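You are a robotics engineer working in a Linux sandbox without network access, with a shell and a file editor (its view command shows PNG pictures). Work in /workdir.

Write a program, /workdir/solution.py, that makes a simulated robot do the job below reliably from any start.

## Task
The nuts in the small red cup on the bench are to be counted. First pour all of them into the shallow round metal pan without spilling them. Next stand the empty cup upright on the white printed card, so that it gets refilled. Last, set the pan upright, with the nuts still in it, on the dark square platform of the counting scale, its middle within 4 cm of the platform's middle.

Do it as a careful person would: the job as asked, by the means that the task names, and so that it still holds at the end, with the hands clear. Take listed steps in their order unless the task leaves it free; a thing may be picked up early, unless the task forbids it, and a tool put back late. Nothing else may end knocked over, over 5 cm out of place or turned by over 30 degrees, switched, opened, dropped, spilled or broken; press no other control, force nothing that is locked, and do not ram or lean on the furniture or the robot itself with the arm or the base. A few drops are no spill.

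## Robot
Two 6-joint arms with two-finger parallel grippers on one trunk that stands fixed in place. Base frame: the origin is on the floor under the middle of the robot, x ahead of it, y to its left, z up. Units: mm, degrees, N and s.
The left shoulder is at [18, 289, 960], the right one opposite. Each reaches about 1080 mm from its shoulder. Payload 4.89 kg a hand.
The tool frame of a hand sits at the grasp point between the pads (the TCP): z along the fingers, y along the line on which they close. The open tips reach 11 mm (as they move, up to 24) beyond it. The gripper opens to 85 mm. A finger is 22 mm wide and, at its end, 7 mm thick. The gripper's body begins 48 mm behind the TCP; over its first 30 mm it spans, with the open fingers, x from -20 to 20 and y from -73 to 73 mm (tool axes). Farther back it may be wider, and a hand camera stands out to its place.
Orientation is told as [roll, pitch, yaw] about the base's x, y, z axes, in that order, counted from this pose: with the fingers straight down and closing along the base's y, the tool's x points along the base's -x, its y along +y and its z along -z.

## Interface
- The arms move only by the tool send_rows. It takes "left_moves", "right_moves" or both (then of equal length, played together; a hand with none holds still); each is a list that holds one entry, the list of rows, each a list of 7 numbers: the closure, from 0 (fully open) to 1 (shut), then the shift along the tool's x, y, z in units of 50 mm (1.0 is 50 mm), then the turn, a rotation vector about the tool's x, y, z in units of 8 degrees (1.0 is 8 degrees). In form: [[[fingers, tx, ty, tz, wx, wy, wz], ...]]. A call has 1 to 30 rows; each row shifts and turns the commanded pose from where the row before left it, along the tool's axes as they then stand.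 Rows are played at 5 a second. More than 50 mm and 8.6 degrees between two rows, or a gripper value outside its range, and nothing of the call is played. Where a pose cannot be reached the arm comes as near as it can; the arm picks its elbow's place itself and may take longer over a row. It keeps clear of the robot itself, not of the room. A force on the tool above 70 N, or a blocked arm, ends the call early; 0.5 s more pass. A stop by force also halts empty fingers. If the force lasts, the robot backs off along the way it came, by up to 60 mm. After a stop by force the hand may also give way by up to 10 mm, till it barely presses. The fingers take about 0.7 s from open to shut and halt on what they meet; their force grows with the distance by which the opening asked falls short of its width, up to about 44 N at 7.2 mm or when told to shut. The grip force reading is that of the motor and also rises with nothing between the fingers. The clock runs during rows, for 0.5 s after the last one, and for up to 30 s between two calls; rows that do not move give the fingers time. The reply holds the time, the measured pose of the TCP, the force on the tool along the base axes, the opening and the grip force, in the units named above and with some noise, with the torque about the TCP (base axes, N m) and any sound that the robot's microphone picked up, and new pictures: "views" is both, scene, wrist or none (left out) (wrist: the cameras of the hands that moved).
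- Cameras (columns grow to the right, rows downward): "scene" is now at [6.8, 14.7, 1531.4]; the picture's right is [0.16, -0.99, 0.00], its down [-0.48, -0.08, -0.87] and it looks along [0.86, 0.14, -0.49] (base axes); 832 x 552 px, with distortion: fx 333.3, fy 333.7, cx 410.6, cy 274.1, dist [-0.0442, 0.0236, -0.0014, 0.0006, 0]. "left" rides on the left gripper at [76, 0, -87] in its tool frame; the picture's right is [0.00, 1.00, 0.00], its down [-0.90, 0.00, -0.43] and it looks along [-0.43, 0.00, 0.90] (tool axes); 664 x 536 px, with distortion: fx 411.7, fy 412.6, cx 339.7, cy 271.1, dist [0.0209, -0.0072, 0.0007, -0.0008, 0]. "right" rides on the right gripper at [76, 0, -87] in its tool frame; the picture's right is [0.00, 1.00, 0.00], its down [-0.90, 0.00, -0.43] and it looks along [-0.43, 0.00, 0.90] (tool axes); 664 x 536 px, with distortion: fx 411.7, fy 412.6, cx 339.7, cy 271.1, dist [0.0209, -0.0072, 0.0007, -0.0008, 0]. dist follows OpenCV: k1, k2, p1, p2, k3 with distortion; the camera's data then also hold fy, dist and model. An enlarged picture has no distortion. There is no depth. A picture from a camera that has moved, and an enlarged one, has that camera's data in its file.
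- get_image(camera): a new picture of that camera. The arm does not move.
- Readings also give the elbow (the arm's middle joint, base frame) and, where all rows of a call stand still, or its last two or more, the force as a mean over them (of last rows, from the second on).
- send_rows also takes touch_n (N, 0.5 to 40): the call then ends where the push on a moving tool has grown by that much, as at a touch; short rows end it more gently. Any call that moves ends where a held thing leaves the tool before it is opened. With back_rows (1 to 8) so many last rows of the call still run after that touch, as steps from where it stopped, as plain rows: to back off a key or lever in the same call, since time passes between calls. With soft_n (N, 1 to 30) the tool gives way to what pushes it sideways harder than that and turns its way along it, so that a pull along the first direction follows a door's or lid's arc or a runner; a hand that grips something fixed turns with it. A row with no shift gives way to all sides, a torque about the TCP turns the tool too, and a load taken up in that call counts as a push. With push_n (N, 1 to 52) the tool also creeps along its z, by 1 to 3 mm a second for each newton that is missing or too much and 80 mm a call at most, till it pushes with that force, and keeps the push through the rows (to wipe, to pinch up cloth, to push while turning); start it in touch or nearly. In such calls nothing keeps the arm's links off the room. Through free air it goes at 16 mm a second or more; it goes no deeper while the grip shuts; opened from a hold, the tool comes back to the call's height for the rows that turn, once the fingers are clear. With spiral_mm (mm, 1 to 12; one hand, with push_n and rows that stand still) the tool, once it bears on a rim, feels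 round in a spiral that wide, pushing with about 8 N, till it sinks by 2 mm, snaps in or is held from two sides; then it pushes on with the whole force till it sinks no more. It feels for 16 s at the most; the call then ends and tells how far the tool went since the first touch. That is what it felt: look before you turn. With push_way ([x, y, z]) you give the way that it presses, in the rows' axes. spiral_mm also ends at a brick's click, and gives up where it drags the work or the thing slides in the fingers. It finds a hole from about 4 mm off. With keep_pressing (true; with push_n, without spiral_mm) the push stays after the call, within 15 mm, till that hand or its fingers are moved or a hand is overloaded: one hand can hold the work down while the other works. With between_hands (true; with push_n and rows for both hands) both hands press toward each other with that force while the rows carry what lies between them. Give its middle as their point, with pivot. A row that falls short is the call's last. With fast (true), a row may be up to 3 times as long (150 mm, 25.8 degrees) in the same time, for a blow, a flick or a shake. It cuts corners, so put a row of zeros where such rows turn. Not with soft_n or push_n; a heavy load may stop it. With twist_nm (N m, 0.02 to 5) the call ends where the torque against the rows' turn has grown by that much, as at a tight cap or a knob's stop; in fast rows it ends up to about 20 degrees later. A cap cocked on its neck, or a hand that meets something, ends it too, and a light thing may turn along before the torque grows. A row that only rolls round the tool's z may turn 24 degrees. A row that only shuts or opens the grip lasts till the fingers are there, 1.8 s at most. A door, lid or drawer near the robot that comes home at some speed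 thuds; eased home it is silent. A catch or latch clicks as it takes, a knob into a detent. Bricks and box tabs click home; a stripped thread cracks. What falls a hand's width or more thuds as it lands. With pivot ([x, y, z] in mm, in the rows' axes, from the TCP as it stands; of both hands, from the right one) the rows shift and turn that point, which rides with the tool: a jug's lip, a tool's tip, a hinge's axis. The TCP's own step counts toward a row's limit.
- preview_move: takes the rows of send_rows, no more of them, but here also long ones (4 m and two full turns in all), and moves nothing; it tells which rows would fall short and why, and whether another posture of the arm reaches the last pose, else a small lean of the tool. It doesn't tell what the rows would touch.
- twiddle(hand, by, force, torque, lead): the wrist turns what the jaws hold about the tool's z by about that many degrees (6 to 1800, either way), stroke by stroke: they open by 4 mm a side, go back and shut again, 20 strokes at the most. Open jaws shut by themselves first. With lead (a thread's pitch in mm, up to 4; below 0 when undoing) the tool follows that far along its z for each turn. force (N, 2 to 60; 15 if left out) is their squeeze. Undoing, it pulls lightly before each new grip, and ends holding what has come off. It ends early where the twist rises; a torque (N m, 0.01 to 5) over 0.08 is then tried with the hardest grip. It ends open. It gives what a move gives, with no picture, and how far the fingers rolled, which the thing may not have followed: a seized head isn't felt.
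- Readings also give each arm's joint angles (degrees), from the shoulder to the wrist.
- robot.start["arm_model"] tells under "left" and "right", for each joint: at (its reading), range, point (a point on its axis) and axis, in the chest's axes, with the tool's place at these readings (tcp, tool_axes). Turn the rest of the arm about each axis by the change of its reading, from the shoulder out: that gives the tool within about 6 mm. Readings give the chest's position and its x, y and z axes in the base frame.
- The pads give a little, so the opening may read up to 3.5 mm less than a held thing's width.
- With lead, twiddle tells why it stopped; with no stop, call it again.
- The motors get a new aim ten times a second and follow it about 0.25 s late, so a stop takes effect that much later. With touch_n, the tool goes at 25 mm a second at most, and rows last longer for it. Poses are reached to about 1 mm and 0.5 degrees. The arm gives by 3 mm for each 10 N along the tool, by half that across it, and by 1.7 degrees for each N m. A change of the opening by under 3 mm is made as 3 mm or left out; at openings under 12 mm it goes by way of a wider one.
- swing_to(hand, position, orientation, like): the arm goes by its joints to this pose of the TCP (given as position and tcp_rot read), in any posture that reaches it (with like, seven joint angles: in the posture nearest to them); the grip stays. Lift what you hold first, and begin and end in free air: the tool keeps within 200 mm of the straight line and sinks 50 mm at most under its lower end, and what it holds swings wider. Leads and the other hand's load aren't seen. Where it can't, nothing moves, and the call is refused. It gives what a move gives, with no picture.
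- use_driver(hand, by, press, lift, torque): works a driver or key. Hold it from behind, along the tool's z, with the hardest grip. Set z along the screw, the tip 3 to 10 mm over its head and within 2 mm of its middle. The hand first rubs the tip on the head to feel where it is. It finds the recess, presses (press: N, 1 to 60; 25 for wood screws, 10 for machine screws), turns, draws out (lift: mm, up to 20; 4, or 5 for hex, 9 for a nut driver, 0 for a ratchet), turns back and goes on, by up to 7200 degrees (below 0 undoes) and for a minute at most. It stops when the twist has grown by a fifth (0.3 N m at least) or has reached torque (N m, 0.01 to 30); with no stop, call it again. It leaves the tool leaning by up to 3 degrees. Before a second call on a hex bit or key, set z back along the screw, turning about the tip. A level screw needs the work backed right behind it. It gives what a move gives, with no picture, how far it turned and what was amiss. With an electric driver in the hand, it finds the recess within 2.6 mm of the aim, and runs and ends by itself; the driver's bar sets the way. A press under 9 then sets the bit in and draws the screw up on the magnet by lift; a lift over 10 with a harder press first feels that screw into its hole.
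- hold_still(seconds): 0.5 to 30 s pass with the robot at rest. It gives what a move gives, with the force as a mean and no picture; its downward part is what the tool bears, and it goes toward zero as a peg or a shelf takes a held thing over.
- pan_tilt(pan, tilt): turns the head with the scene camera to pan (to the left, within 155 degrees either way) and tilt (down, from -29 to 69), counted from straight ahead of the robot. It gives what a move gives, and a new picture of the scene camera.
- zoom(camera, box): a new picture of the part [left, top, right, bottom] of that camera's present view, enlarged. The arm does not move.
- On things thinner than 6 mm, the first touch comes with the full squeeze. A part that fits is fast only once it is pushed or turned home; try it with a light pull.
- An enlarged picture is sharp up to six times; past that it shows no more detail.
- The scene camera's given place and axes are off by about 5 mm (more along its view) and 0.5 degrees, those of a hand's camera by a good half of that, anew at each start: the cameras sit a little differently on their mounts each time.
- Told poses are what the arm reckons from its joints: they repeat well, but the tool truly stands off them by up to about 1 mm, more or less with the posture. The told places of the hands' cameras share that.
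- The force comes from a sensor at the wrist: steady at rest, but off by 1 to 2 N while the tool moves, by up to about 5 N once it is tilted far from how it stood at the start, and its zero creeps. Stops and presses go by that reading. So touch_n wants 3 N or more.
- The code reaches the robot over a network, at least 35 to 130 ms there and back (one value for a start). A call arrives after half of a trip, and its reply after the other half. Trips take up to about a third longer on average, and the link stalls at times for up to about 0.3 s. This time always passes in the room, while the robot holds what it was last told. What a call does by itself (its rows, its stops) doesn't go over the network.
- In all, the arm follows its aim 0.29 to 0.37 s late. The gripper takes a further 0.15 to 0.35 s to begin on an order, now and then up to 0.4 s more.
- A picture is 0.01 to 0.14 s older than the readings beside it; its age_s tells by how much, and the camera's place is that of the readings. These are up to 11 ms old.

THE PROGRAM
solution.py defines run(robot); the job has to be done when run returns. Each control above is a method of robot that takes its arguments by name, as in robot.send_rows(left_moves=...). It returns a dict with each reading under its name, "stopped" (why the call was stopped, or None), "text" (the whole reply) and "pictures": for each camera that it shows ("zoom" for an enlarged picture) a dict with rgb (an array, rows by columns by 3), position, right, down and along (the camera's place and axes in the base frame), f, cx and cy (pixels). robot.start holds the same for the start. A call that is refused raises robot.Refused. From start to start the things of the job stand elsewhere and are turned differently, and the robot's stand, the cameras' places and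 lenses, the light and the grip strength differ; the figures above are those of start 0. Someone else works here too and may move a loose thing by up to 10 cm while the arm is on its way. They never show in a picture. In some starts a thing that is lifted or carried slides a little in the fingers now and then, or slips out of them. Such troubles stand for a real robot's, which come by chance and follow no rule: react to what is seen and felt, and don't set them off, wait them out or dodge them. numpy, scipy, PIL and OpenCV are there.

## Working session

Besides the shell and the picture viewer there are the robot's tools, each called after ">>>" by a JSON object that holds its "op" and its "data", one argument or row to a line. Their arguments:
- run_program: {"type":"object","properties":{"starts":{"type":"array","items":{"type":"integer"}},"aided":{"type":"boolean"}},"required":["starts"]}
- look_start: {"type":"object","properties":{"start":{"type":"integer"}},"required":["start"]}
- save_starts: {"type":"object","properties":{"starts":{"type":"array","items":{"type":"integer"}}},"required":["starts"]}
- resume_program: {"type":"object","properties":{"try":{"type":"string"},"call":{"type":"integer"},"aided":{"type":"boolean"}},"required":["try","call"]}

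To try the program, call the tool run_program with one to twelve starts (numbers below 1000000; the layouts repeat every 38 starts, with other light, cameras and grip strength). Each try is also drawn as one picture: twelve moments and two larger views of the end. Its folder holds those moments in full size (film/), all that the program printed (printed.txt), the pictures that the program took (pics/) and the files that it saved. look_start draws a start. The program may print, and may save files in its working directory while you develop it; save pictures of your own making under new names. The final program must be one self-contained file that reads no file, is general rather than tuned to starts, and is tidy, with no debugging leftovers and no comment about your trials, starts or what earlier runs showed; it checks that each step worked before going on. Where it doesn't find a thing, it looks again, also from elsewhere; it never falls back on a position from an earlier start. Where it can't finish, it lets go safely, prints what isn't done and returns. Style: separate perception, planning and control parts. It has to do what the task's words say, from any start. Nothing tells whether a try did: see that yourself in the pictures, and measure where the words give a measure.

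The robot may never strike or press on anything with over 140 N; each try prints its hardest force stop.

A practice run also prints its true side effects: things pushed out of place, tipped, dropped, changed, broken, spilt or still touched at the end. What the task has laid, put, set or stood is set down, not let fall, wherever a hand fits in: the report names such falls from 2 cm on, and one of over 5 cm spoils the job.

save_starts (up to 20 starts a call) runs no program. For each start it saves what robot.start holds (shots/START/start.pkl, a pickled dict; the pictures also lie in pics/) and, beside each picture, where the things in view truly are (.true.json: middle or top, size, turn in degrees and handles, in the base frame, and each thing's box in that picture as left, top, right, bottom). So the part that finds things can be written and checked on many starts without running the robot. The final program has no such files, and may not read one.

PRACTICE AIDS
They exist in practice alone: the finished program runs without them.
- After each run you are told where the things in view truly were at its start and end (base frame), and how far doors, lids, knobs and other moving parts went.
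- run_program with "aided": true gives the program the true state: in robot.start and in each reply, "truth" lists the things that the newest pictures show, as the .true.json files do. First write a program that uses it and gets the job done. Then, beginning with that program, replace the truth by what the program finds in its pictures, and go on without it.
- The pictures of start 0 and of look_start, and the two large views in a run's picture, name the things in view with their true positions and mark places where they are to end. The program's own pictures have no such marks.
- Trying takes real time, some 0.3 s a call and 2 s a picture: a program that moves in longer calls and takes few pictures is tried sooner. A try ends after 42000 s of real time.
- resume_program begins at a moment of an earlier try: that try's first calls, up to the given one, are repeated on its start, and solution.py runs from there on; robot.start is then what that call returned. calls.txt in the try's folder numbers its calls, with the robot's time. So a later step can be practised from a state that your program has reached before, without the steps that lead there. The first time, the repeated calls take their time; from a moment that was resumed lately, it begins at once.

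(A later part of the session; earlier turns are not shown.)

```bash
cd /workdir && ls dev runs && wc -l dev/p_*.py dev/dbg.py && cat dev/p_base.py
```

```text
dev:
build.sh
dbg.py
e1.py
e2.py
e3.py
e4.py
feas.py
feas2.py
layout.png
layout.py
lg.py
lib.py
m.png
mk.sh
mont.py
p_base.py
p_ctrl.py
p_plan.py
p_see.py
p_see0.py
p_task.py
sheet0.png
sheet1.png
sheet2.png
sheet3.png
sheet4.png
summ.py
t2.py
truth.py
tsee.py

runs:
003_start0
004_start0
004_start1
004_start2
004_start3
004_start4
004_start5
005_start1
006_start1
007_start1
008_start1
  210 dev/p_base.py
  114 dev/p_ctrl.py
  278 dev/p_plan.py
  400 dev/p_see.py
    8 dev/p_see0.py
  503 dev/p_task.py
   61 dev/dbg.py
 1574 total
"""Pour the nuts into the pan, stand the cup on the card, set the pan on the scale.

The right hand works the cup from the side; the left hand watches the pour and carries the pan
by its wall. Parts: geometry, perception, planning, control, and the job that ties them together.
Units are mm, degrees and N, in the robot's base frame unless said otherwise.
"""
from dataclasses import dataclass, replace
from itertools import product

import cv2
import numpy as np
from scipy import ndimage
from scipy.optimize import least_squares
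from scipy.spatial.transform import Rotation


# =================================================================================================
# The things of the job
# =================================================================================================

@dataclass(frozen=True)
class Vessel:
    """A round, open, slightly flared vessel. Its own frame sits in the middle of its foot."""
    name: str
    rim_radius: float
    foot_radius: float
    height: float

    def radius_at(self, height):
        return self.foot_radius + (self.rim_radius - self.foot_radius) * height / self.height

    def surface(self):
        """Points on the wall and under the foot."""
        walls = [ring(self.radius_at(h), h, 24) for h in np.linspace(0, self.height, 4)]
        return np.vstack(walls + [ring(self.foot_radius / 2, 0.0, 8)])

    @property
    def flare(self):
        return np.degrees(np.arctan2(self.rim_radius - self.foot_radius, self.height))


CUP = Vessel("cup", 35.0, 31.5, 75.0)
PAN = Vessel("pan", 75.0, 67.0, 50.0)
BENCH_Z = 860.0
CARD_SIZE = (127.0, 76.0)
CARD_Z = BENCH_Z + 2.0
PLATFORM_SIZE = (212.0, 191.0)
PLATFORM_Z = BENCH_Z + 72.0
PLATFORM_LIP = 9.0
SCALE_SIZE = (232.0, 256.0)
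SCALE_HEIGHT = 62.0

# The part of the room that the hands can work in: (least, greatest) x and y.
WORK_AREA = ((440.0, 1120.0), (-640.0, 680.0))


class Trouble(Exception):
    """A step cannot be done, or did not work."""


# =================================================================================================
# Geometry. A pose is a 4 x 4 matrix; most functions also take stacks of them.
# =================================================================================================

X, Y, Z = np.eye(3)
FINGERS_DOWN = np.diag([-1.0, 1.0, -1.0, 1.0])


def shift(vector):
    vector = np.asarray(vector, float)
    pose = np.broadcast_to(np.eye(4), vector.shape[:-1] + (4, 4)).copy()
    pose[..., :3, 3] = vector
    return pose


def turn(axis, degrees):
    degrees = np.asarray(degrees, float)
    pose = shift(np.zeros(degrees.shape + (3,)))
    vectors = np.radians(degrees).reshape(-1, 1) * axis
    pose[..., :3, :3] = Rotation.from_rotvec(vectors).as_matrix().reshape(degrees.shape + (3, 3))
    return pose


def place_of(pose):
    return pose[..., :3, 3]


def transform(pose, points):
    """The points (n x 3), given in the pose's frame, in the frame that the pose is given in."""
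    return points @ np.swapaxes(pose[..., :3, :3], -1, -2) + place_of(pose)[..., None, :]


def direction(azimuth):
    azimuth = np.radians(azimuth)
    return np.stack([np.cos(azimuth), np.sin(azimuth), np.zeros_like(azimuth)], -1)


def azimuth_of(vector):
    return np.degrees(np.arctan2(vector[..., 1], vector[..., 0]))


def level_distance(a, b):
    return np.linalg.norm((np.asarray(a) - b)[..., :2], axis=-1)


def tilt_of(pose):
    return np.degrees(np.arccos(np.clip(pose[..., 2, 2], -1, 1)))


def ring(radius, height, count):
    return radius * direction(np.arange(count) * 360.0 / count) + height * Z


def rotation_between(a, b):
    """The rotation vector from pose a to pose b, in degrees about a's axes."""
    return Rotation.from_matrix(a[:3, :3].T @ b[:3, :3]).as_rotvec(degrees=True)


def box_corners(size, height):
    return np.array(list(product((-size[0] / 2, size[0] / 2), (-size[1] / 2, size[1] / 2),
                                 (0.0, height))))


def interpolate(waypoints, step, angle):
    """Poses along straight lines through the waypoints, without the first waypoint."""
    poses = []
    for a, b in zip(waypoints[:-1], waypoints[1:]):
        way, rotation = place_of(b) - place_of(a), rotation_between(a, b)
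        length = max(np.linalg.norm(way) / step, np.linalg.norm(rotation) / angle)
        count = max(1, int(np.ceil(length - 1e-6)))
        for part in np.arange(1, count + 1) / count:
            poses.append(shift(part * way) @ a @ turn(rotation, part))
    return np.array(poses)


def pose_from_reading(position, roll_pitch_yaw):
    pose = shift(position)
    pose[:3, :3] = Rotation.from_euler("xyz", roll_pitch_yaw, degrees=True).as_matrix()
    return pose @ FINGERS_DOWN


def orientation_reading(pose):
    return Rotation.from_matrix((pose @ FINGERS_DOWN)[:3, :3]).as_euler("xyz", degrees=True)


class Kinematics:
    """Closed-form joint angles of one arm, with its measures taken from the robot's arm model.

    The left arm is the mirror image of the right one. With the wrist flipped, a hand that points
    forward has its camera on top and the forearm above it.
    """

    TURNING = [0, 1, 3, 4, 5, 6]  # the third of the seven joint readings never moves

    def __init__(self, start, hand, flipped):
        model = start["arm_model"][hand]
        self.mirror = np.array([1.0, -1.0 if hand == "left" else 1.0, 1.0])
        self.wrist_sign = -1.0 if flipped else 1.0
        self.low, self.high = np.array(model["range"])[self.TURNING].T
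        base, shoulder, elbow, wrist1, wrist2, wrist3 = (
            np.array(model["point"])[self.TURNING] * self.mirror)
        along, across = direction(model["at"][0]), direction(model["at"][0] + 90.0)
        tcp = np.array(model["tcp"]) * self.mirror
        tool_z = np.array(model["tool_axes"])[2] * self.mirror
        self.base = base + np.array(start["chest position"]) * self.mirror
        self.upper = np.hypot((elbow - shoulder) @ along, (elbow - shoulder) @ Z)
        self.fore = np.hypot((wrist1 - elbow) @ along, (wrist1 - elbow) @ Z)
        self.forearm_offset = (wrist1 - base) @ across
        self.wrist_offset = (wrist2 - base) @ across
        self.tool_length = (tcp - wrist2) @ tool_z
        self.wrist_link = np.linalg.norm(np.cross(wrist3 - wrist2, tool_z))

    def solve(self, poses):
        """Joint angles, and points along the forearm and the wrist. Out of reach, the elbow is 0."""
        tool_x, tool_z = poses[..., :3, 0] * self.mirror, poses[..., :3, 2] * self.mirror
        centre = place_of(poses) * self.mirror - self.tool_length * tool_z - self.base
        radius = np.hypot(centre[..., 0], centre[..., 1])
        q1 = azimuth_of(centre) - np.degrees(np.arcsin(np.minimum(self.wrist_offset / radius, 1)))
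        along, across = direction(q1), direction(q1 + 90.0)
        q5 = self.wrist_sign * np.arccos(np.clip(np.sum(tool_z * across, -1), -1, 1))
        pitch = np.arctan2(self.wrist_sign * np.sum(tool_z * along, -1),
                           -self.wrist_sign * tool_z[..., 2])
        link = np.cos(pitch)[..., None] * along + np.sin(pitch)[..., None] * Z
        wrist2 = centre - self.wrist_link * link
        out, up = np.sum(wrist2 * along, -1), wrist2[..., 2]
        cosine = (out**2 + up**2 - self.upper**2 - self.fore**2) / (2 * self.upper * self.fore)
        q3 = np.arccos(np.clip(cosine, -1, 1))
        q2 = np.arctan2(out, up) - np.arctan2(self.fore * np.sin(q3),
                                              self.upper + self.fore * np.cos(q3))
        q6 = np.arctan2(-np.sum(np.cross(link, tool_x) * tool_z, -1), -np.sum(link * tool_x, -1))
        joints = np.stack([q1, *np.degrees([q2, q3, pitch + q2 + q3, q5, q6])], -1)
        middle = (self.low + self.high) / 2
        joints = (joints - middle + 180.0) % 360.0 - 180.0 + middle

        wrist1 = wrist2 - (self.wrist_offset - self.forearm_offset) * across
        elbow = (self.upper * (np.sin(q2)[..., None] * along + np.cos(q2)[..., None] * Z)
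                 + self.forearm_offset * across)
        points = [elbow + part * (wrist1 - elbow) for part in np.linspace(0.2, 1.0, 6)]
        points += [wrist1 - 20 * across, (wrist1 + wrist2) / 2, wrist2, (wrist2 + centre) / 2,
                   centre, centre - 20 * tool_z]
        return joints, (np.stack(points, -2) + self.base) * self.mirror

    def ease(self, joints):
        """How many degrees the joints keep from their stops, full stretch and a locked wrist."""
        stops = np.minimum(joints - self.low, self.high - joints).min(-1)
        wrist = np.abs(joints[..., 4])
        return np.minimum(stops, np.minimum(wrist - 15.0, 155.0 - wrist))

    def seven_joints(self, pose):
        return np.insert(self.solve(pose)[0], 2, 0.0).tolist()
```

```bash
cd /workdir && cat dev/p_see.py
```

```text
# =================================================================================================
# Perception
# =================================================================================================

CELL = 5.0
GRID = np.stack(np.meshgrid(np.arange(*WORK_AREA[0], CELL), np.arange(*WORK_AREA[1], CELL),
                            indexing="ij"), -1)
RELIEF_TOP = 200.0
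LOW_RELIEF = 10.0


class View:
    """A picture with its camera."""

    def __init__(self, picture):
        self.rgb = np.asarray(picture["rgb"], np.float32)
        self.position = np.asarray(picture["position"], float)
        self.axes = np.array([picture["right"], picture["down"], picture["along"]], float)
        self.focal = np.array([picture["f"], picture.get("fy", picture["f"])], float)
        self.centre = np.array([picture["cx"], picture["cy"]], float)
        self.distortion = np.asarray(picture.get("dist", np.zeros(5)), float)
        self.size = np.array(self.rgb.shape[1::-1])

    def project(self, points):
        local = (points - self.position) @ self.axes.T
        depth = np.maximum(local[..., 2], 1e-3)
        x, y = np.clip(local[..., 0] / depth, -2, 2), np.clip(local[..., 1] / depth, -2, 2)
        k1, k2, p1, p2, k3 = self.distortion
        r2 = x * x + y * y
        gain = np.maximum(1 + r2 * (k1 + r2 * (k2 + r2 * k3)), 0.7)
        bent = np.stack([x * gain + 2 * p1 * x * y + p2 * (r2 + 2 * x * x),
                         y * gain + p1 * (r2 + 2 * y * y) + 2 * p2 * x * y], -1)
        return bent * self.focal + self.centre

    def shows(self, pixels, border=2):
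        return np.all((pixels >= border) & (pixels < self.size - border), axis=-1)

    def pixels_per_mm(self, point):
        return self.focal[0] / max((point - self.position) @ self.axes[2], 1.0)

    def outline_mask(self, points, grow=0.0):
        """The pixels within the convex outline of the points, grown by so many mm."""
        mask = np.zeros(self.rgb.shape[:2], np.uint8)
        hull = cv2.convexHull(np.round(self.project(points)).astype(np.int32))
        cv2.fillConvexPoly(mask, hull, 1)
        if grow:
            width = max(1, round(2 * grow * self.pixels_per_mm(points.mean(0))))
            cv2.polylines(mask, [hull], True, 1, min(width, 200))
        return mask.astype(bool)


def sample(image, pixels):
    pixels = np.asarray(pixels, np.float32)
    return cv2.remap(image, pixels[..., 0], pixels[..., 1], cv2.INTER_LINEAR,
                     borderMode=cv2.BORDER_REPLICATE)


def blur(image, sigma):
    return cv2.GaussianBlur(image, (0, 0), sigma)


def redness(rgb):
    return (rgb[..., 0] - rgb[..., 1:].max(-1)) / (rgb[..., 0] + 12.0)


class TopView:
    """A view, redrawn as the level plane at height z looks from straight above."""

    def __init__(self, view, z, step, near=None, reach=None):
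        area = WORK_AREA if near is None else [(v - reach, v + reach) for v in near[:2]]
        xs, ys = (np.arange(low, high, step) for low, high in area)
        self.points = np.stack(np.meshgrid(xs, ys, [z], indexing="ij"), -1)[:, :, 0]
        self.step = step
        pixels = view.project(self.points)
        self.seen = view.shows(pixels, border=4)
        spread = 0.4 * step * view.pixels_per_mm(self.points[self.seen].mean(0)
                                                 if self.seen.any() else self.points[0, 0])
        self.rgb = sample(blur(view.rgb, max(spread, 0.6)), pixels)

    def edges(self, image, faint):
        """The gradient of the image's logarithm as x + iy, with all clear edges of length 1."""
        smooth = blur(np.log(image + 15.0), 1.0)
        gradient = np.gradient(smooth, axis=0) + 1j * np.gradient(smooth, axis=1)
        return gradient / np.hypot(np.abs(gradient), faint) * self.seen

    def correlate(self, field, outline, weights):
        """At each cell, the mean of field times weight over the outline laid around that cell."""
        cells = outline[:, :2] / self.step
        half = int(np.abs(cells).max()) + 2
        kernel = np.zeros((2 * half + 1, 2 * half + 1), complex)
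        corner = np.floor(cells).astype(int)
        for offset in product((0, 1), repeat=2):
            share = np.prod(1 - np.abs(corner + offset - cells), axis=1)
            np.add.at(kernel, tuple((corner + offset + half).T), share * weights / len(weights))
        parts = [cv2.filter2D(np.float32(part(field)), -1, np.float32(part(kernel)),
                              borderType=cv2.BORDER_CONSTANT) for part in (np.real, np.imag)]
        return parts[0] + parts[1]

    def peak(self, score):
        """The place of the best score, finer than a cell, and that score."""
        inner = score[1:-1, 1:-1]
        i, j = np.add(np.unravel_index(inner.argmax(), inner.shape), 1)
        point = self.points[i, j].copy()
        for axis, (before, here, after) in enumerate((score[i - 1:i + 2, j], score[i, j - 1:j + 2])):
            bend = min(before - 2 * here + after, -1e-6)
            point[axis] += self.step * np.clip((before - after) / (2 * bend), -0.5, 0.5)
        return point, float(score[i, j])


def rim_score(top, radius):
    """How much of a circle of that radius shows around each cell: 1 for all of it."""
    edges = top.edges(top.rgb.mean(-1), faint=0.015)
    circle = ring(radius, 0.0, 180)
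    normals = (circle[:, 0] + 1j * circle[:, 1]) / radius
    return top.correlate(edges**2, circle, normals**2)


def believable(point, score, near, sure, likely):
    """A clear match counts anywhere; a partly hidden one only where the thing is expected."""
    expected = near is not None and level_distance(point, near) < 15.0
    LOG.append((sure, score))
    return score >= (likely if expected else sure)


def find_pan(view, near=None, floor=BENCH_Z):
    """The middle of the pan's foot, found by the circle of its rim; or None."""
    top = TopView(view, floor + PAN.height, 1.5, near, 220.0)
    score = np.max([rim_score(top, PAN.rim_radius + change) for change in (-2.0, -0.5, 1.0)], axis=0)
    point, best = top.peak(score)
    return point - PAN.height * Z if believable(point, best, near, 0.62, 0.35) else None


def find_rectangle(top, edges, allowed, size):
    """The rectangle of that size with the most edges rising inward: middle, yaw and score."""
    outline, inward = [], []
    for normal, (across, along) in ((X, size), (-X, size), (Y, size[::-1]), (-Y, size[::-1])):
        steps = np.arange(-along / 2 + 3, along / 2 - 2, top.step)[:, None]
        outline.append(normal * across / 2 + steps * np.cross(Z, normal))
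        inward.append(np.full(len(steps), -normal[0] - 1j * normal[1]))
    outline, inward = np.vstack(outline), np.concatenate(inward)

    def best_at(yaw):
        score = top.correlate(edges, transform(turn(Z, yaw), outline),
                              inward * np.exp(1j * np.radians(yaw)))
        point, best = top.peak(score * allowed)
        return point, yaw, best

    rough = max(map(best_at, np.arange(0.0, 180.0, 4.0)), key=lambda found: found[2])
    return max(map(best_at, rough[1] + np.arange(-2.0, 2.1)), key=lambda found: found[2])


def hue_of(rgb):
    """Blue and green against red, whatever the brightness."""
    logs = np.log(rgb + 8.0)
    return logs[..., :0:-1] - logs[..., :1]


def bench_colour(view):
    """The bench is the bluest of the large, light surfaces in the middle of the work area."""
    top = TopView(view, BENCH_Z, 5.0, np.mean(WORK_AREA, axis=1), 330.0)
    colours = top.rgb[top.seen & (top.rgb.mean(-1) > 60)]
    if len(colours) < 2:
        return np.full(3, 128.0)
    blueness = hue_of(colours)[:, 0]
    return np.median(colours[blueness >= np.percentile(blueness, 50)], axis=0)


def find_card(view, near=None):
    """The card's pose, found as a white rectangle on the bench; or None."""
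    top = TopView(view, CARD_Z, 2.0, near, 220.0)
    white = top.rgb[..., 0] > 1.15 * bench_colour(view)[0]
    white &= redness(top.rgb) < 0.2
    allowed = cv2.blur(np.float32(white & top.seen), (55, 55)) > 0.08
    edges = top.edges(top.rgb[..., ::2].mean(-1), faint=0.02)
    point, yaw, best = find_rectangle(top, edges, allowed, CARD_SIZE)
    return shift(point) @ turn(Z, yaw) if believable(point, best, near, 0.8, 0.4) else None


def find_platform(view, near=None):
    """The pose of the scale's platform, found as a dark rectangle inside its lip; or None."""
    top = TopView(view, PLATFORM_Z + PLATFORM_LIP, 3.0, near, 250.0)
    brightness = top.rgb.mean(-1)
    dark = (brightness < 0.85 * bench_colour(view).mean()) & (redness(top.rgb) < 0.35)
    allowed = cv2.blur(np.float32(dark & top.seen), (50, 50)) > 0.7
    point, yaw, best = find_rectangle(top, -top.edges(brightness, 0.03), allowed, PLATFORM_SIZE)
    if not believable(point, best, near, 0.7, 0.45):
        return None
    return shift(point - PLATFORM_LIP * Z) @ turn(Z, yaw)


def cup_outline(view, pose):
    """Points on the cup's outline in the view, in its own frame, with a point outside of each.

    They lie on the far part of the rim and on the upper part of the wall's two sides.
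    """
    camera = transform(np.linalg.inv(pose), view.position[None])[0]
    grazing = np.degrees(np.arccos(min(CUP.radius_at(camera[2]) / np.hypot(*camera[:2]), 1.0)))
    azimuths = list(azimuth_of(camera) + np.linspace(grazing + 4, 356 - grazing, 50))
    heights = [CUP.height - 0.6] * len(azimuths)
    if grazing > 20:
        for side, height in product((1, -1), np.linspace(CUP.height - 30, CUP.height - 4, 6)):
            azimuths.append(azimuth_of(camera) + side * grazing)
            heights.append(height)
    outward, heights = direction(np.array(azimuths)), np.array(heights)[:, None]
    points = outward * CUP.radius_at(heights) + heights * Z
    along = np.where(heights > CUP.height - 1, np.cross(Z, outward), Z)
    return points, along, outward


def fit_cup(view, pose_for, guess, spread, reaches):
    """Fits the cup's outline to the edge of its red. Returns the pose and the share that fits."""
    red = blur(np.clip(redness(blur(view.rgb, 0.8)), 0.1, 0.55), 0.8)
    values, spread = np.array(guess, float), np.array(spread, float)
    for reach in reaches:
        pose = pose_for(values)
        points, along, outward = cup_outline(view, pose)
        pixels = view.project(transform(pose, points))
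        tangents = view.project(transform(pose, points + along)) - pixels
        normals = tangents[:, ::-1] * [1, -1] / np.linalg.norm(tangents, axis=1, keepdims=True)
        outside = view.project(transform(pose, points + outward)) - pixels
        normals *= np.sign(np.sum(normals * outside, axis=1, keepdims=True))
        scale = view.pixels_per_mm(transform(pose, points).mean(0))
        offsets = np.arange(-reach * scale - 2, reach * scale + 2.1, 0.5)
        profiles = sample(red, pixels[:, None] + offsets[:, None] * normals[:, None])
        drops = profiles[:, :-4] - profiles[:, 4:]
        found = (drops.max(1) > 0.04) & view.shows(pixels)
        if found.sum() < 12:
            return pose, 0.0
        edges = pixels + offsets[2:-2][drops.argmax(1), None] * normals

        def misses(trial):
            gaps = np.sum((view.project(transform(pose_for(trial), points)) - edges) * normals, 1)
            return np.concatenate([gaps[found], (trial - guess) / spread])

        fit = least_squares(misses, values, loss="cauchy", f_scale=max(1.0, 0.15 * reach * scale))
        values = fit.x
    fitting = np.abs(fit.fun[:found.sum()]) < max(1.2, 0.7 * scale)
    return pose_for(values), fitting.sum() / len(points)


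def find_cup(view, near=None, floor=BENCH_Z):
    """The middle of the foot of the cup, standing upright; or None."""
    top = TopView(view, floor + CUP.height, 2.0, near, 180.0)
    red = np.clip((redness(top.rgb) - 0.2) / 0.2, 0, 1) * top.seen
    inside, outside = (top.correlate(red, ring(CUP.rim_radius + change, 0.0, 90), np.ones(90))
                       for change in (-3.0, 6.0))
    point, best = top.peak(np.where(inside > 0.6, inside - outside, 0.0))
    if best < 0.3:
        LOG.append(('cup', best))
        return None
    foot = point - CUP.height * Z
    pose, share = fit_cup(view, lambda xy: shift([*xy, floor]), foot[:2], (50, 50), (8, 4, 2))
    LOG.append(('cup', best, share))
    return place_of(pose) if share > 0.5 else None


def held_cup(view, tool, grasp):
    """The grasp as the hand's own camera shows it, or None if the cup is not in the hand.

    Between the pads the cup can slide along its axis and along the fingers, and turn about the
    line on which they close.
    """
    def pose_for(values):
        along_axis, forward, sideways, pitch = values
        moved = turn(Y, pitch) @ np.linalg.inv(grasp) @ shift([forward, sideways, along_axis])
        return tool @ moved

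    red = blur(np.clip(redness(view.rgb), 0.1, 0.55), 2.0)

    def contrast(values):
        pose = pose_for(values)
        points, _, outward = cup_outline(view, pose)
        inside, outside = (view.project(transform(pose, points + side * outward)[None])
                           for side in (-3.0, 3.0))
        return np.mean((sample(red, inside) - sample(red, outside)) * view.shows(outside))

    guesses = product(np.arange(-36.0, 31.0, 3.0), np.arange(-12.0, 19.0, 3.0), [0.0], [0.0])
    pose, share = fit_cup(view, pose_for, max(guesses, key=contrast), (30, 20, 5, 3), (5, 3, 1.5))
    LOG.append(('held', share))
    return np.linalg.inv(pose) @ tool if share > 0.5 else None


def nuts_in_cup(view, cup):
    """Whether anything that is not red shows through the mouth of the cup at that pose."""
    mouth = view.outline_mask(transform(cup, ring(CUP.rim_radius - 4.5, CUP.height, 40)))
    rgb = blur(view.rgb, 2.0)
    grey = mouth & (rgb[..., 1:].min(-1) > 0.62 * rgb[..., 0]) & (rgb.mean(-1) > 14)
    grey = cv2.morphologyEx(np.uint8(grey), cv2.MORPH_OPEN, np.ones((7, 7), np.uint8))
    LOG.append(('nuts', int(grey.sum())))
    return grey.sum() > 120


def held_pan(view, tool, grasp):
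    """The grasp as the hand's own camera shows it, or None if the pan is not in the hand.

    The circles of the rim and of the floor are laid over the picture's edges for all the ways in
    which the wall can sit between the pads.
    """
    circles = np.vstack([ring(PAN.rim_radius - 0.7, PAN.height, 60),
                         ring(PAN.foot_radius - 1.2, 2.0, 40)])
    ahead = transform(turn(Z, 1.0), circles)
    weights = np.where(circles[:, 2] > 10, 1.0, 0.7)
    grey = np.log(view.rgb.mean(-1) + 15.0)

    def poses_for(values):
        slide, yaw, roll, sag, across = values.T
        moved = shift(slide[:, None] * Z + across[:, None] * Y)
        return tool @ moved @ turn(Z, yaw) @ turn(Y, roll) @ turn(X, sag) @ np.linalg.inv(grasp)

    def scores(values, sigma):
        gradient = np.gradient(blur(grey, 1.2), axis=1) + 1j * np.gradient(blur(grey, 1.2), axis=0)
        edges = (gradient / np.hypot(np.abs(gradient), 0.015))**2
        field = blur(np.float32(np.dstack([edges.real, edges.imag])), sigma)
        poses = poses_for(values)
        pixels = view.project(transform(poses, circles))
        tangents = (view.project(transform(poses, ahead)) - pixels) @ [1, 1j]
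        normals = -(tangents / np.maximum(np.abs(tangents), 1e-9))**2
        found = sample(field, pixels)
        agreement = found[..., 0] * normals.real + found[..., 1] * normals.imag
        return np.average(agreement * view.shows(pixels), axis=1, weights=weights)

    steps, spread = np.array([2.0, 3.0, 3.0, 2.5, 1.5]), np.array([60.0, 40.0, 25.0, 15.0, 8.0])
    values = np.array(list(product(range(-10, 17), range(-5, 6), range(-5, 6), (-1, 0, 1), [0])))
    values = values * steps
    nudges = np.array(list(product((-1, 0, 1), repeat=5)))
    for sigma, part in ((5.0, 0.6), (3.5, 0.5), (2.5, 0.35), (1.5, 0.25), (1.0, 0.15), (1.0, 0.1)):
        score = scores(values, sigma) * (1 - 0.5 * np.sum((values / spread)**2, axis=1))
        leaders = values[np.argsort(-score)[:25]]
        values = (leaders[:, None] + part * steps * nudges).reshape(-1, 5)
    LOG.append(('heldpan', score.max(), leaders[0].round(1).tolist()))
    return np.linalg.inv(poses_for(leaders[:1])[0]) @ tool if score.max() > 0.15 else None


def bare_bench(view):
    """The pixels that have the bench's colour, in light or in shade."""
    rgb, bench = blur(view.rgb, 1.5), bench_colour(view)
    off_hue = hue_of(rgb) - hue_of(bench)
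    brightness = rgb.mean(-1) / bench.mean()
    bare = (np.abs(off_hue).max(-1) < 0.085) & (brightness > 0.45) & (brightness < 1.45)
    return cv2.morphologyEx(np.uint8(bare), cv2.MORPH_OPEN, np.ones((5, 5), np.uint8)) > 0


def bench_relief(views, known, platform):
    """How high the things that stay on the bench may reach, and which cells lie on the bench.

    A cell is taken where some view shows a strange thing on it and none shows bare bench. What
    stands there ends below the first line of sight over it that meets bare bench. The first view
    has to show the whole work area; known holds, for each view, the outlines that are not strange.
    """
    levels = np.arange(0.0, RELIEF_TOP, CELL)
    columns = np.concatenate([np.broadcast_to(GRID[:, :, None], GRID.shape[:2] + (len(levels), 2)),
                              np.broadcast_to(BENCH_Z + levels[:, None],
                                              GRID.shape[:2] + (len(levels), 1))], axis=-1)
    heights = np.full(GRID.shape[:2], RELIEF_TOP)
    strange = np.zeros(GRID.shape[:2], bool)
    on_bench = None
    for view, outlines in zip(views, known):
        explained = np.any([view.outline_mask(points, grow=12.0) for points in outlines], axis=0)
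        kinds = np.where(explained, 1, np.where(bare_bench(view), 2, 3))
        pixels = view.project(columns)
        column, row = np.moveaxis(np.clip(np.round(pixels), 0, view.size - 1).astype(int), -1, 0)
        kinds = np.where(view.shows(pixels), kinds[row, column], 0)
        bare = kinds == 2
        heights = np.minimum(heights, np.where(bare.any(-1), levels[bare.argmax(-1)], RELIEF_TOP))
        strange |= kinds[..., 0] == 3
        if on_bench is None:
            on_bench = bench_top(bare[..., 0], np.isin(kinds[..., 0], (1, 2)))
    heights = np.where(strange & on_bench, heights, 0.0)
    heights = ndimage.grey_opening(heights, size=4)

    local = np.abs(transform(np.linalg.inv(platform), columns[:, :, 0])[..., :2])
    for size, height in ((SCALE_SIZE, SCALE_HEIGHT),
                         (PLATFORM_SIZE, PLATFORM_Z + PLATFORM_LIP - BENCH_Z),
                         (np.subtract(PLATFORM_SIZE, 14), PLATFORM_Z - BENCH_Z)):
        heights[np.all(local <= np.divide(size, 2), axis=-1)] = height
    return heights, on_bench


def bench_top(bare, passable):
    """The cells within the outline of the largest stretch of bare bench."""
    labels, count = ndimage.label(ndimage.binary_opening(passable, iterations=2))
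    if count == 0 or not bare.any():
        raise Trouble("the bench is not in sight")
    largest = 1 + np.argmax(ndimage.sum(bare, labels, np.arange(1, count + 1)))
    cells = np.argwhere((labels == largest) & bare)[:, ::-1].astype(np.int32)
    mask = cv2.fillConvexPoly(np.zeros(bare.shape, np.uint8), cv2.convexHull(cells), 1)
    return ndimage.binary_erosion(mask, iterations=2, border_value=1)


def finger_outlines(view, camera):
    """Points around each open finger of the hand that took the view; camera is in its frame."""
    pose = shift(view.position)
    pose[:3, :3] = view.axes.T
    corners = np.array(list(product((-14.0, 14.0), (42.0, 74.0), (-45.0, 8.0))))
    return [transform(pose @ np.linalg.inv(camera), corners * [1, side, 1]) for side in (1, -1)]


FINDERS = {"cup": find_cup, "pan": find_pan, "card": find_card, "platform": find_platform}
```

```bash
cd /workdir && cat dev/p_plan.py dev/p_ctrl.py
```

```text
# =================================================================================================
# Planning
# =================================================================================================

FULL_OPENING = 85.0
CUP_WIDTH = 66.0
PAN_OPENING = 30.0
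LINK_RADIUS = 44.0
LEAST_EASE = 6.0       # degrees that every joint keeps in hand
SLIDE_ALLOWANCE = 26.0  # room under a carried thing, which may slide down in the fingers
CARRY_HEIGHT = 34.0


def hand_spheres(opening):
    """Spheres (x, y, z, radius; tool frame) that cover the hand at this opening."""
    tip = np.interp(opening, [0, 30, 66, 85], [24, 22, 17, 11])
    widest = np.interp(opening, [0, 30, 85], [50, 55, 62])
    spheres = [(78, 0, -97, 20), (52, 0, -115, 9), (-42, 0, -94, 17), (-42, 0, -110, 17)]
    spheres += [(0, 0, z, 40) for z in range(-115, -230, -25)]
    spheres += [(0, y, -72, 20) for y in (-24, 0, 24)]
    for side in (-1, 1):
        spheres += [(x, side * (opening / 2 + 4), tip - back, 4)
                    for x in (-7, 7) for back in (4, 14, 24, 34)]
        knuckle, joint = np.array([opening / 2 + 19, tip - 46]), np.array([widest, tip - 97])
        for part in np.linspace(0, 1, 4):
            y, z = knuckle + part * (joint - knuckle)
            spheres += [(x, side * y, z, 10) for x in (-7, 7)]
    return np.array(spheres, float)


def loaded_hand(opening, vessel, grasp):
    """Spheres of the hand and of what it holds. A grasp is the tool's pose in the vessel's frame."""
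    load = transform(np.linalg.inv(grasp), vessel.surface())
    return np.vstack([hand_spheres(opening), np.column_stack([load, np.zeros(len(load))])])


def vessel_distance(vessel, foot, points, filled_to):
    """Distance of the points from the wall of a standing vessel and from what it is filled with."""
    radial, height = level_distance(points, foot), points[..., 2] - foot[2]
    wall = vessel.radius_at(np.clip(height, 0, vessel.height))
    to_wall = np.hypot(radial - wall, np.maximum(height - vessel.height, 0))
    return np.where(radial < wall, np.minimum(to_wall, height - filled_to), to_wall)


@dataclass(frozen=True)
class World:
    """What is in the way: the bench with all that stays on it, and the vessels that stand there."""
    field: np.ndarray   # distance from the relief, on the relief's grid and upward from the bench
    free: np.ndarray    # for each cell, how far the bare bench reaches around it
    cup: np.ndarray = None
    pan: np.ndarray = None

    @classmethod
    def from_relief(cls, heights, on_bench):
        levels = np.arange(0.0, RELIEF_TOP + 60.0, CELL)
        field = ndimage.distance_transform_edt(levels > heights[..., None], sampling=CELL)
        free = ndimage.distance_transform_edt(on_bench & (heights < LOW_RELIEF), sampling=CELL)
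        return cls(field.astype(np.float32), free)

    def distance(self, points):
        index = np.moveaxis((points - [WORK_AREA[0][0], WORK_AREA[1][0], BENCH_Z]) / CELL, -1, 0)
        distance = ndimage.map_coordinates(self.field, index, order=1, mode="nearest")
        distance = distance + np.maximum(index[2] - self.field.shape[2], 0) * CELL
        distance = np.minimum(distance, points[..., 2] - BENCH_Z)
        if self.cup is not None:
            distance = np.minimum(distance, vessel_distance(CUP, self.cup, points, CUP.height))
        if self.pan is not None:
            distance = np.minimum(distance, vessel_distance(PAN, self.pan, points, 0.0))
        return distance


class Planner:
    """Chooses grasps and paths for one arm."""

    def __init__(self, kinematics):
        self.kinematics = kinematics

    def judge(self, world, poses, spheres):
        """For each pose: the least gap to the world, and the joints' ease."""
        joints, links = self.kinematics.solve(poses)
        hand_gap = (world.distance(transform(poses, spheres[:, :3])) - spheres[:, 3]).min(-1)
        link_gap = world.distance(links).min(-1) - LINK_RADIUS
        return np.minimum(hand_gap, link_gap), self.kinematics.ease(joints)

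    def can_follow(self, poses):
        joints = self.kinematics.solve(poses)[0]
        smooth = np.abs(np.diff(joints, axis=0)).max(initial=0) < 40
        return smooth and self.kinematics.ease(joints).min() > LEAST_EASE / 2

    def route(self, world, start, goal, spheres, gap=SLIDE_ALLOWANCE):
        """Waypoints of the lowest way that keeps the gap, or at least what its two ends keep."""
        end_gaps = self.judge(world, np.array([start, goal]), spheres)[0]
        options = []
        for rise, detour in product(range(0, 260, 20), (0, 50, 100)):
            level = max(start[2, 3], goal[2, 3]) + rise
            above = [shift((level - pose[2, 3]) * Z) @ pose for pose in (start, goal)]
            halves = interpolate(above, 5.0, 1.0)
            middle = shift(-detour * X) @ halves[(len(halves) - 1) // 2]
            options.append((rise + detour / 2, [start, above[0], middle, above[1], goal]))
        options.append((-1, [start, goal]))
        for _, waypoints in sorted(options, key=lambda option: option[0]):
            poses = interpolate(waypoints, 12.0, 4.0)
            if not self.can_follow(poses):
                continue
            from_ends = [np.linalg.norm(place_of(poses) - place_of(end), axis=-1)
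                         for end in (start, goal)]
            wanted = np.minimum(gap, np.min([end_gap - 3 + np.maximum(far - 60, 0) / 4 for
                                             end_gap, far in zip(end_gaps, from_ends)], axis=0))
            if np.all(self.judge(world, poses, spheres)[0] >= wanted):
                return waypoints[1:]
        raise Trouble("there is no free way for the hand")


def aimed(orientation, camera, target, distance):
    """The tool so turned, and placed so that its camera (a pose in its frame) faces the target."""
    seen = place_of(orientation @ camera @ shift(distance * Z))
    return shift(target - seen) @ orientation


def free_places(world, vessel, keep_off, toward):
    """Places of bare bench for the vessel, apart from the (place, distance) pairs in keep_off.
    Those nearest to toward come first."""
    roomy = world.free[::3, ::3] > vessel.rim_radius + 12.0
    places = np.column_stack([GRID[::3, ::3][roomy], np.full(roomy.sum(), BENCH_Z)])
    for place, distance in keep_off:
        places = places[level_distance(places, place) > distance]
    return places[np.argsort(level_distance(places, toward))]


def side_grasp(pitch, height):
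    """The tool in the cup's frame: it points along x and down by pitch, with its camera on top."""
    return shift(height * Z) @ turn(Z, 180) @ FINGERS_DOWN @ turn(Y, 90 - pitch) @ shift(-5 * Z)


@dataclass(frozen=True)
class Pour:
    tilts: np.ndarray
    cups: np.ndarray    # the cup's pose at each tilt, were its lip on the bench
    poses: np.ndarray   # the tool's pose at each tilt
    cost: float

    def between(self, first, last):
        """The poses from one tilt on to another, in either order."""
        low, high = sorted((first, last))
        chosen = self.poses[(self.tilts >= low) & (self.tilts <= high)]
        return list(chosen if first <= last else chosen[::-1])


class CupPlanner(Planner):
    GRASPS = ((25, 38), (25, 46), (35, 42), (45, 44))   # pitch and height, the best first
    HEADINGS = np.arange(-60.0, 101.0, 5.0)
    TILTS = np.arange(0.0, 141.0, 10.0)
    LIP_HEIGHTS = np.arange(60.0, 181.0, 5.0)
    LIP_SETBACK = 30.0          # the nuts leave with some speed, so the lip stays short of the middle
    HIGHEST_POUR = 100.0

    @staticmethod
    def stations(tool):
        """Where the hand stops on its way in to a side grasp: above the cup's height, just short of
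        the cup, and around it."""
        return [shift(35 * Z) @ tool @ shift(-110 * Z), tool @ shift(-45 * Z), tool]

    def headings(self, world, foot, grasp):
        """The open hand around a cup that stands there, at each heading, and a score for each."""
        tools = shift(foot) @ turn(Z, self.HEADINGS) @ grasp
        way_in = [tools @ shift(-back * Z) for back in (0, 15, 30, 45, 70)]
        way_in = np.stack(way_in + self.stations(tools)[:1], axis=1)
        gap, ease = self.judge(replace(world, cup=None), way_in, hand_spheres(FULL_OPENING))
        gap, ease = gap.min(1), ease.min(1)
        score = np.minimum(gap, 18) + 0.15 * np.minimum(ease, 45) + 0.02 * ease
        return tools, np.where((gap > 1) & (ease > LEAST_EASE), score, -np.inf)

    def grasps(self, world, foot):
        """Ways to take the cup, as (tool pose, grasp), the best first."""
        found = []
        for rank, (pitch, height) in enumerate(self.GRASPS):
            grasp = side_grasp(pitch, height)
            tools, score = self.headings(world, foot, grasp)
            if np.isfinite(score.max()):
                found.append((score.max() - 3 * rank, tools[score.argmax()], grasp))
        return [entry[1:] for entry in sorted(found, key=lambda entry: -entry[0])]

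    def set_down(self, world, foot, grasp):
        """The tool's pose with the held cup standing there, such that the hand can leave again."""
        tools, score = self.headings(world, foot, grasp)
        if not np.isfinite(score.max()):
            raise Trouble("the hand has no room to stand the cup there")
        return tools[score.argmax()]

    def pour(self, world, grasp):
        """The pour into world.pan that has the lip lowest, or None.

        The cup turns about its lip. The way that it pours, and where on its rim the lip lies as
        seen from the hand, are searched; for each tilt, the lip is as low as all gaps allow.
        """
        heading = azimuth_of(world.pan - self.kinematics.base)
        from_lip = shift(-CUP.rim_radius * X - CUP.height * Z)
        options = []
        for side, aside, swerve in product((1, -1), (55, 65, 75, 85), range(-40, 41, 10)):
            lip = shift(world.pan) @ turn(Z, heading + swerve + side * aside)
            lip = lip @ shift(-self.LIP_SETBACK * X)
            cups = lip @ turn(Y, self.TILTS) @ from_lip @ turn(Z, -side * aside)
            option = self.lowest_pour(world, cups, grasp)
            if option is not None:
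                options.append(option)
        return min(options, key=lambda option: option.cost, default=None)

    def lowest_pour(self, world, cups, grasp):
        poses = shift(self.LIP_HEIGHTS[:, None] * Z)[:, None] @ cups @ grasp
        if self.kinematics.ease(self.kinematics.solve(poses)[0]).max(0).min() < LEAST_EASE:
            return None
        gap, ease = self.judge(world, poses, loaded_hand(CUP_WIDTH, CUP, grasp))
        wanted = np.interp(self.TILTS, [40, 90], [SLIDE_ALLOWANCE, 12.0])
        fits = np.logical_and.accumulate((gap >= wanted)[::-1], axis=0)[::-1]
        if not fits.any(0).all():
            return None
        level, each = fits.argmax(0), np.arange(len(self.TILTS))
        level[1:-1] = np.maximum(level[1:-1], (level[:-2] + level[2:]) // 2)
        heights, ease = self.LIP_HEIGHTS[level], ease[level, each].min()
        running = heights[(self.TILTS >= 90) & (self.TILTS <= 120)]
        if ease < LEAST_EASE or running.max() > self.HIGHEST_POUR:
            return None
        if not self.can_follow(poses[level, each]):
            return None
        cost = running.mean() + 0.2 * heights[-2:].mean() - 0.4 * min(ease, 30)
        return Pour(self.TILTS, cups, poses[level, each], cost)


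def wall_grasp(depth, slant, camera_side):
    """The tool in the pan's frame, pinching the wall at x, with the tips so deep under the rim.

    The fingers lie along the flared wall, slanted in its plane to give the arm more reach.
    """
    height = PAN.height - depth + 24.0
    wall = shift((PAN.radius_at(height) - 2.0) * X + height * Z) @ turn(Y, PAN.flare)
    return wall @ turn(Z, 90 * camera_side) @ FINGERS_DOWN @ turn(Y, slant)


class PanPlanner(Planner):
    AZIMUTHS = np.arange(0.0, 360.0, 10.0)
    DEPTH = 31.0
    BACK_OFF = 70.0

    def azimuths(self, world, foot, grasp, rise):
        """The tool at each azimuth around a pan that stands there, and a score for each."""
        tools = shift(foot) @ turn(Z, self.AZIMUTHS) @ grasp
        way_in = tools[:, None] @ shift(-np.linspace(0, self.BACK_OFF, 4)[:, None] * Z)
        poses = np.concatenate([way_in, (shift(rise * Z) @ tools)[:, None]], axis=1)
        gap, ease = self.judge(replace(world, pan=None), poses, hand_spheres(PAN_OPENING))
        gap, ease = gap.min(1), ease.min(1)
        score = np.minimum(gap, 15) + 0.3 * np.minimum(ease, 35) + 0.02 * ease
        return tools, np.where((gap > 2) & (ease > LEAST_EASE), score, -np.inf)

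    def viewpoint(self, camera, target, azimuths):
        """A pose high over the bench from which the hand's camera looks down on the target."""
        for distance, azimuth in product((500.0, 560.0, 640.0), azimuths):
            lean = np.interp(distance, [500, 640], [10, 25])
            pose = aimed(turn(Z, azimuth) @ turn(Y, -lean) @ FINGERS_DOWN, camera, target, distance)
            if self.kinematics.ease(self.kinematics.solve(pose)[0]) > 2 * LEAST_EASE:
                return pose
        raise Trouble("the left hand cannot get a view of that place")

    def transfers(self, world, goal):
        """Ways to bring world.pan to the goal, as (tool at the pan, tool at the goal, grasp)."""
        top = max(world.pan[2], goal[2]) + CARRY_HEIGHT + PLATFORM_LIP
        swing = np.abs((self.AZIMUTHS[:, None] - self.AZIMUTHS + 180) % 360 - 180)
        found = []
        for slant, side in product((0, 12, -12, 22, -22), (1, -1)):
            grasp = wall_grasp(self.DEPTH, slant, side)
            picks, pick_score = self.azimuths(world, world.pan, grasp, top - world.pan[2])
            puts, put_score = self.azimuths(world, goal, grasp, top - goal[2])
            score = pick_score[:, None] + put_score - 0.03 * swing - 0.2 * abs(slant)
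            score[swing > 100] = -np.inf
            for i in np.flatnonzero(np.isfinite(score.max(1))):
                found.append((score[i].max(), picks[i], puts[score[i].argmax()], grasp))
        return [entry[1:] for entry in sorted(found, key=lambda entry: -entry[0])]


# =================================================================================================
# Control
# =================================================================================================

class Link:
    """The robot, with its newest readings."""

    def __init__(self, robot):
        self.robot = robot
        self.readings = dict(robot.start)

    def call(self, control, **arguments):
        try:
            reply = getattr(self.robot, control)(**arguments)
        except self.robot.Refused as refusal:
            raise Trouble(f"{control} was refused: {refusal}") from refusal
        self.readings.update(reply)
        return reply

    def look(self, camera):
        return View(self.call("get_image", camera=camera)["pictures"][camera])

    def look_over_bench(self, pan=0.0, tilt=42.0):
        """Turns the head, and enlarges the part of its picture that holds the work area."""
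        view = View(self.call("pan_tilt", pan=pan, tilt=tilt)["pictures"]["scene"])
        corners = np.array(list(product(*WORK_AREA, (BENCH_Z, BENCH_Z + RELIEF_TOP / 2))))
        pixels = np.clip(view.project(corners), 0, view.size - 1)
        box = [int(value) for value in (*pixels.min(0), *pixels.max(0))]
        return View(self.call("zoom", camera="scene", box=box)["pictures"]["zoom"])


class Arm:
    """One arm with its hand, and what that hand holds."""

    # For each row: mm and degrees at the most.
    BRISK, LOADED, GENTLE, POURING, FEELING = (40, 7), (22, 5), (10, 3), (5, 1.5), (1.6, 1)

    def __init__(self, link, hand, flipped):
        self.link, self.hand = link, hand
        self.kinematics = Kinematics(link.readings, hand, flipped)
        self.closure = 1 - min(self.width / FULL_OPENING, 1)
        self.grasp = None
        picture = link.readings["pictures"][hand]
        camera = shift(picture["position"])
        camera[:3, :3] = np.transpose([picture["right"], picture["down"], picture["along"]])
        self.camera = np.linalg.inv(self.pose) @ camera

    def reading(self, name):
        return self.link.readings[f"{self.hand}_{name}"]

    @property
    def pose(self):
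        return pose_from_reading(self.reading("position"), self.reading("tcp_rot"))

    @property
    def width(self):
        return self.reading("width")

    @property
    def load_pose(self):
        return self.pose @ np.linalg.inv(self.grasp)

    def look(self):
        return self.link.look(self.hand)

    def send(self, rows, **options):
        return self.link.call("send_rows", **{f"{self.hand}_moves": [rows]}, **options)["stopped"]

    def follow(self, waypoints, pace, **options):
        """Plays the way through the waypoints. Returns why it was stopped, or None."""
        poses = [self.pose, *interpolate([self.pose, *waypoints], *pace)]
        rows = [[self.closure, *(place_of(np.linalg.inv(a) @ b) / 50).tolist(),
                 *(rotation_between(a, b) / 8).tolist()] for a, b in zip(poses[:-1], poses[1:])]
        for first in range(0, len(rows), 30):
            stopped = self.send(rows[first:first + 30], **options)
            if stopped:
                return stopped
        return None

    def move(self, waypoints, pace, **options):
        """Goes through the waypoints, and checks that the tool arrived."""
        stopped = self.follow(waypoints, pace, **options)
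        if stopped:
            raise Trouble(f"the {self.hand} hand was {stopped}")
        if not self.is_at(waypoints[-1]):
            raise Trouble(f"the {self.hand} hand did not get where it was sent")

    def is_at(self, pose):
        return (np.linalg.norm(place_of(self.pose) - place_of(pose)) < 6
                and np.linalg.norm(rotation_between(self.pose, pose)) < 3)

    def swing(self, pose):
        """Goes to the pose by the joints, into the posture that the kinematics stand for."""
        self.link.call("swing_to", hand=self.hand, position=place_of(pose).tolist(),
                       orientation=orientation_reading(pose).tolist(),
                       like=self.kinematics.seven_joints(pose))
        if not self.is_at(pose) or self.reading("joint angles")[5] * self.kinematics.wrist_sign < 0:
            raise Trouble(f"the {self.hand} arm did not take up its posture")

    def set_opening(self, opening):
        self.closure = 1 - opening / FULL_OPENING
        self.send([[self.closure, 0, 0, 0, 0, 0, 0]])

    def wait(self, seconds):
        self.link.call("hold_still", seconds=seconds)

    def lower_onto(self, level, touch):
        """Lowers what the hand holds till it bears on something. Returns its foot's height then."""
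        drop = self.load_pose[2, 3] - level + SLIDE_ALLOWANCE
        if not self.follow([shift(-drop * Z) @ self.pose], self.FEELING, touch_n=touch):
            raise Trouble(f"what the {self.hand} hand lowered met nothing")
        return self.load_pose[2, 3]
```

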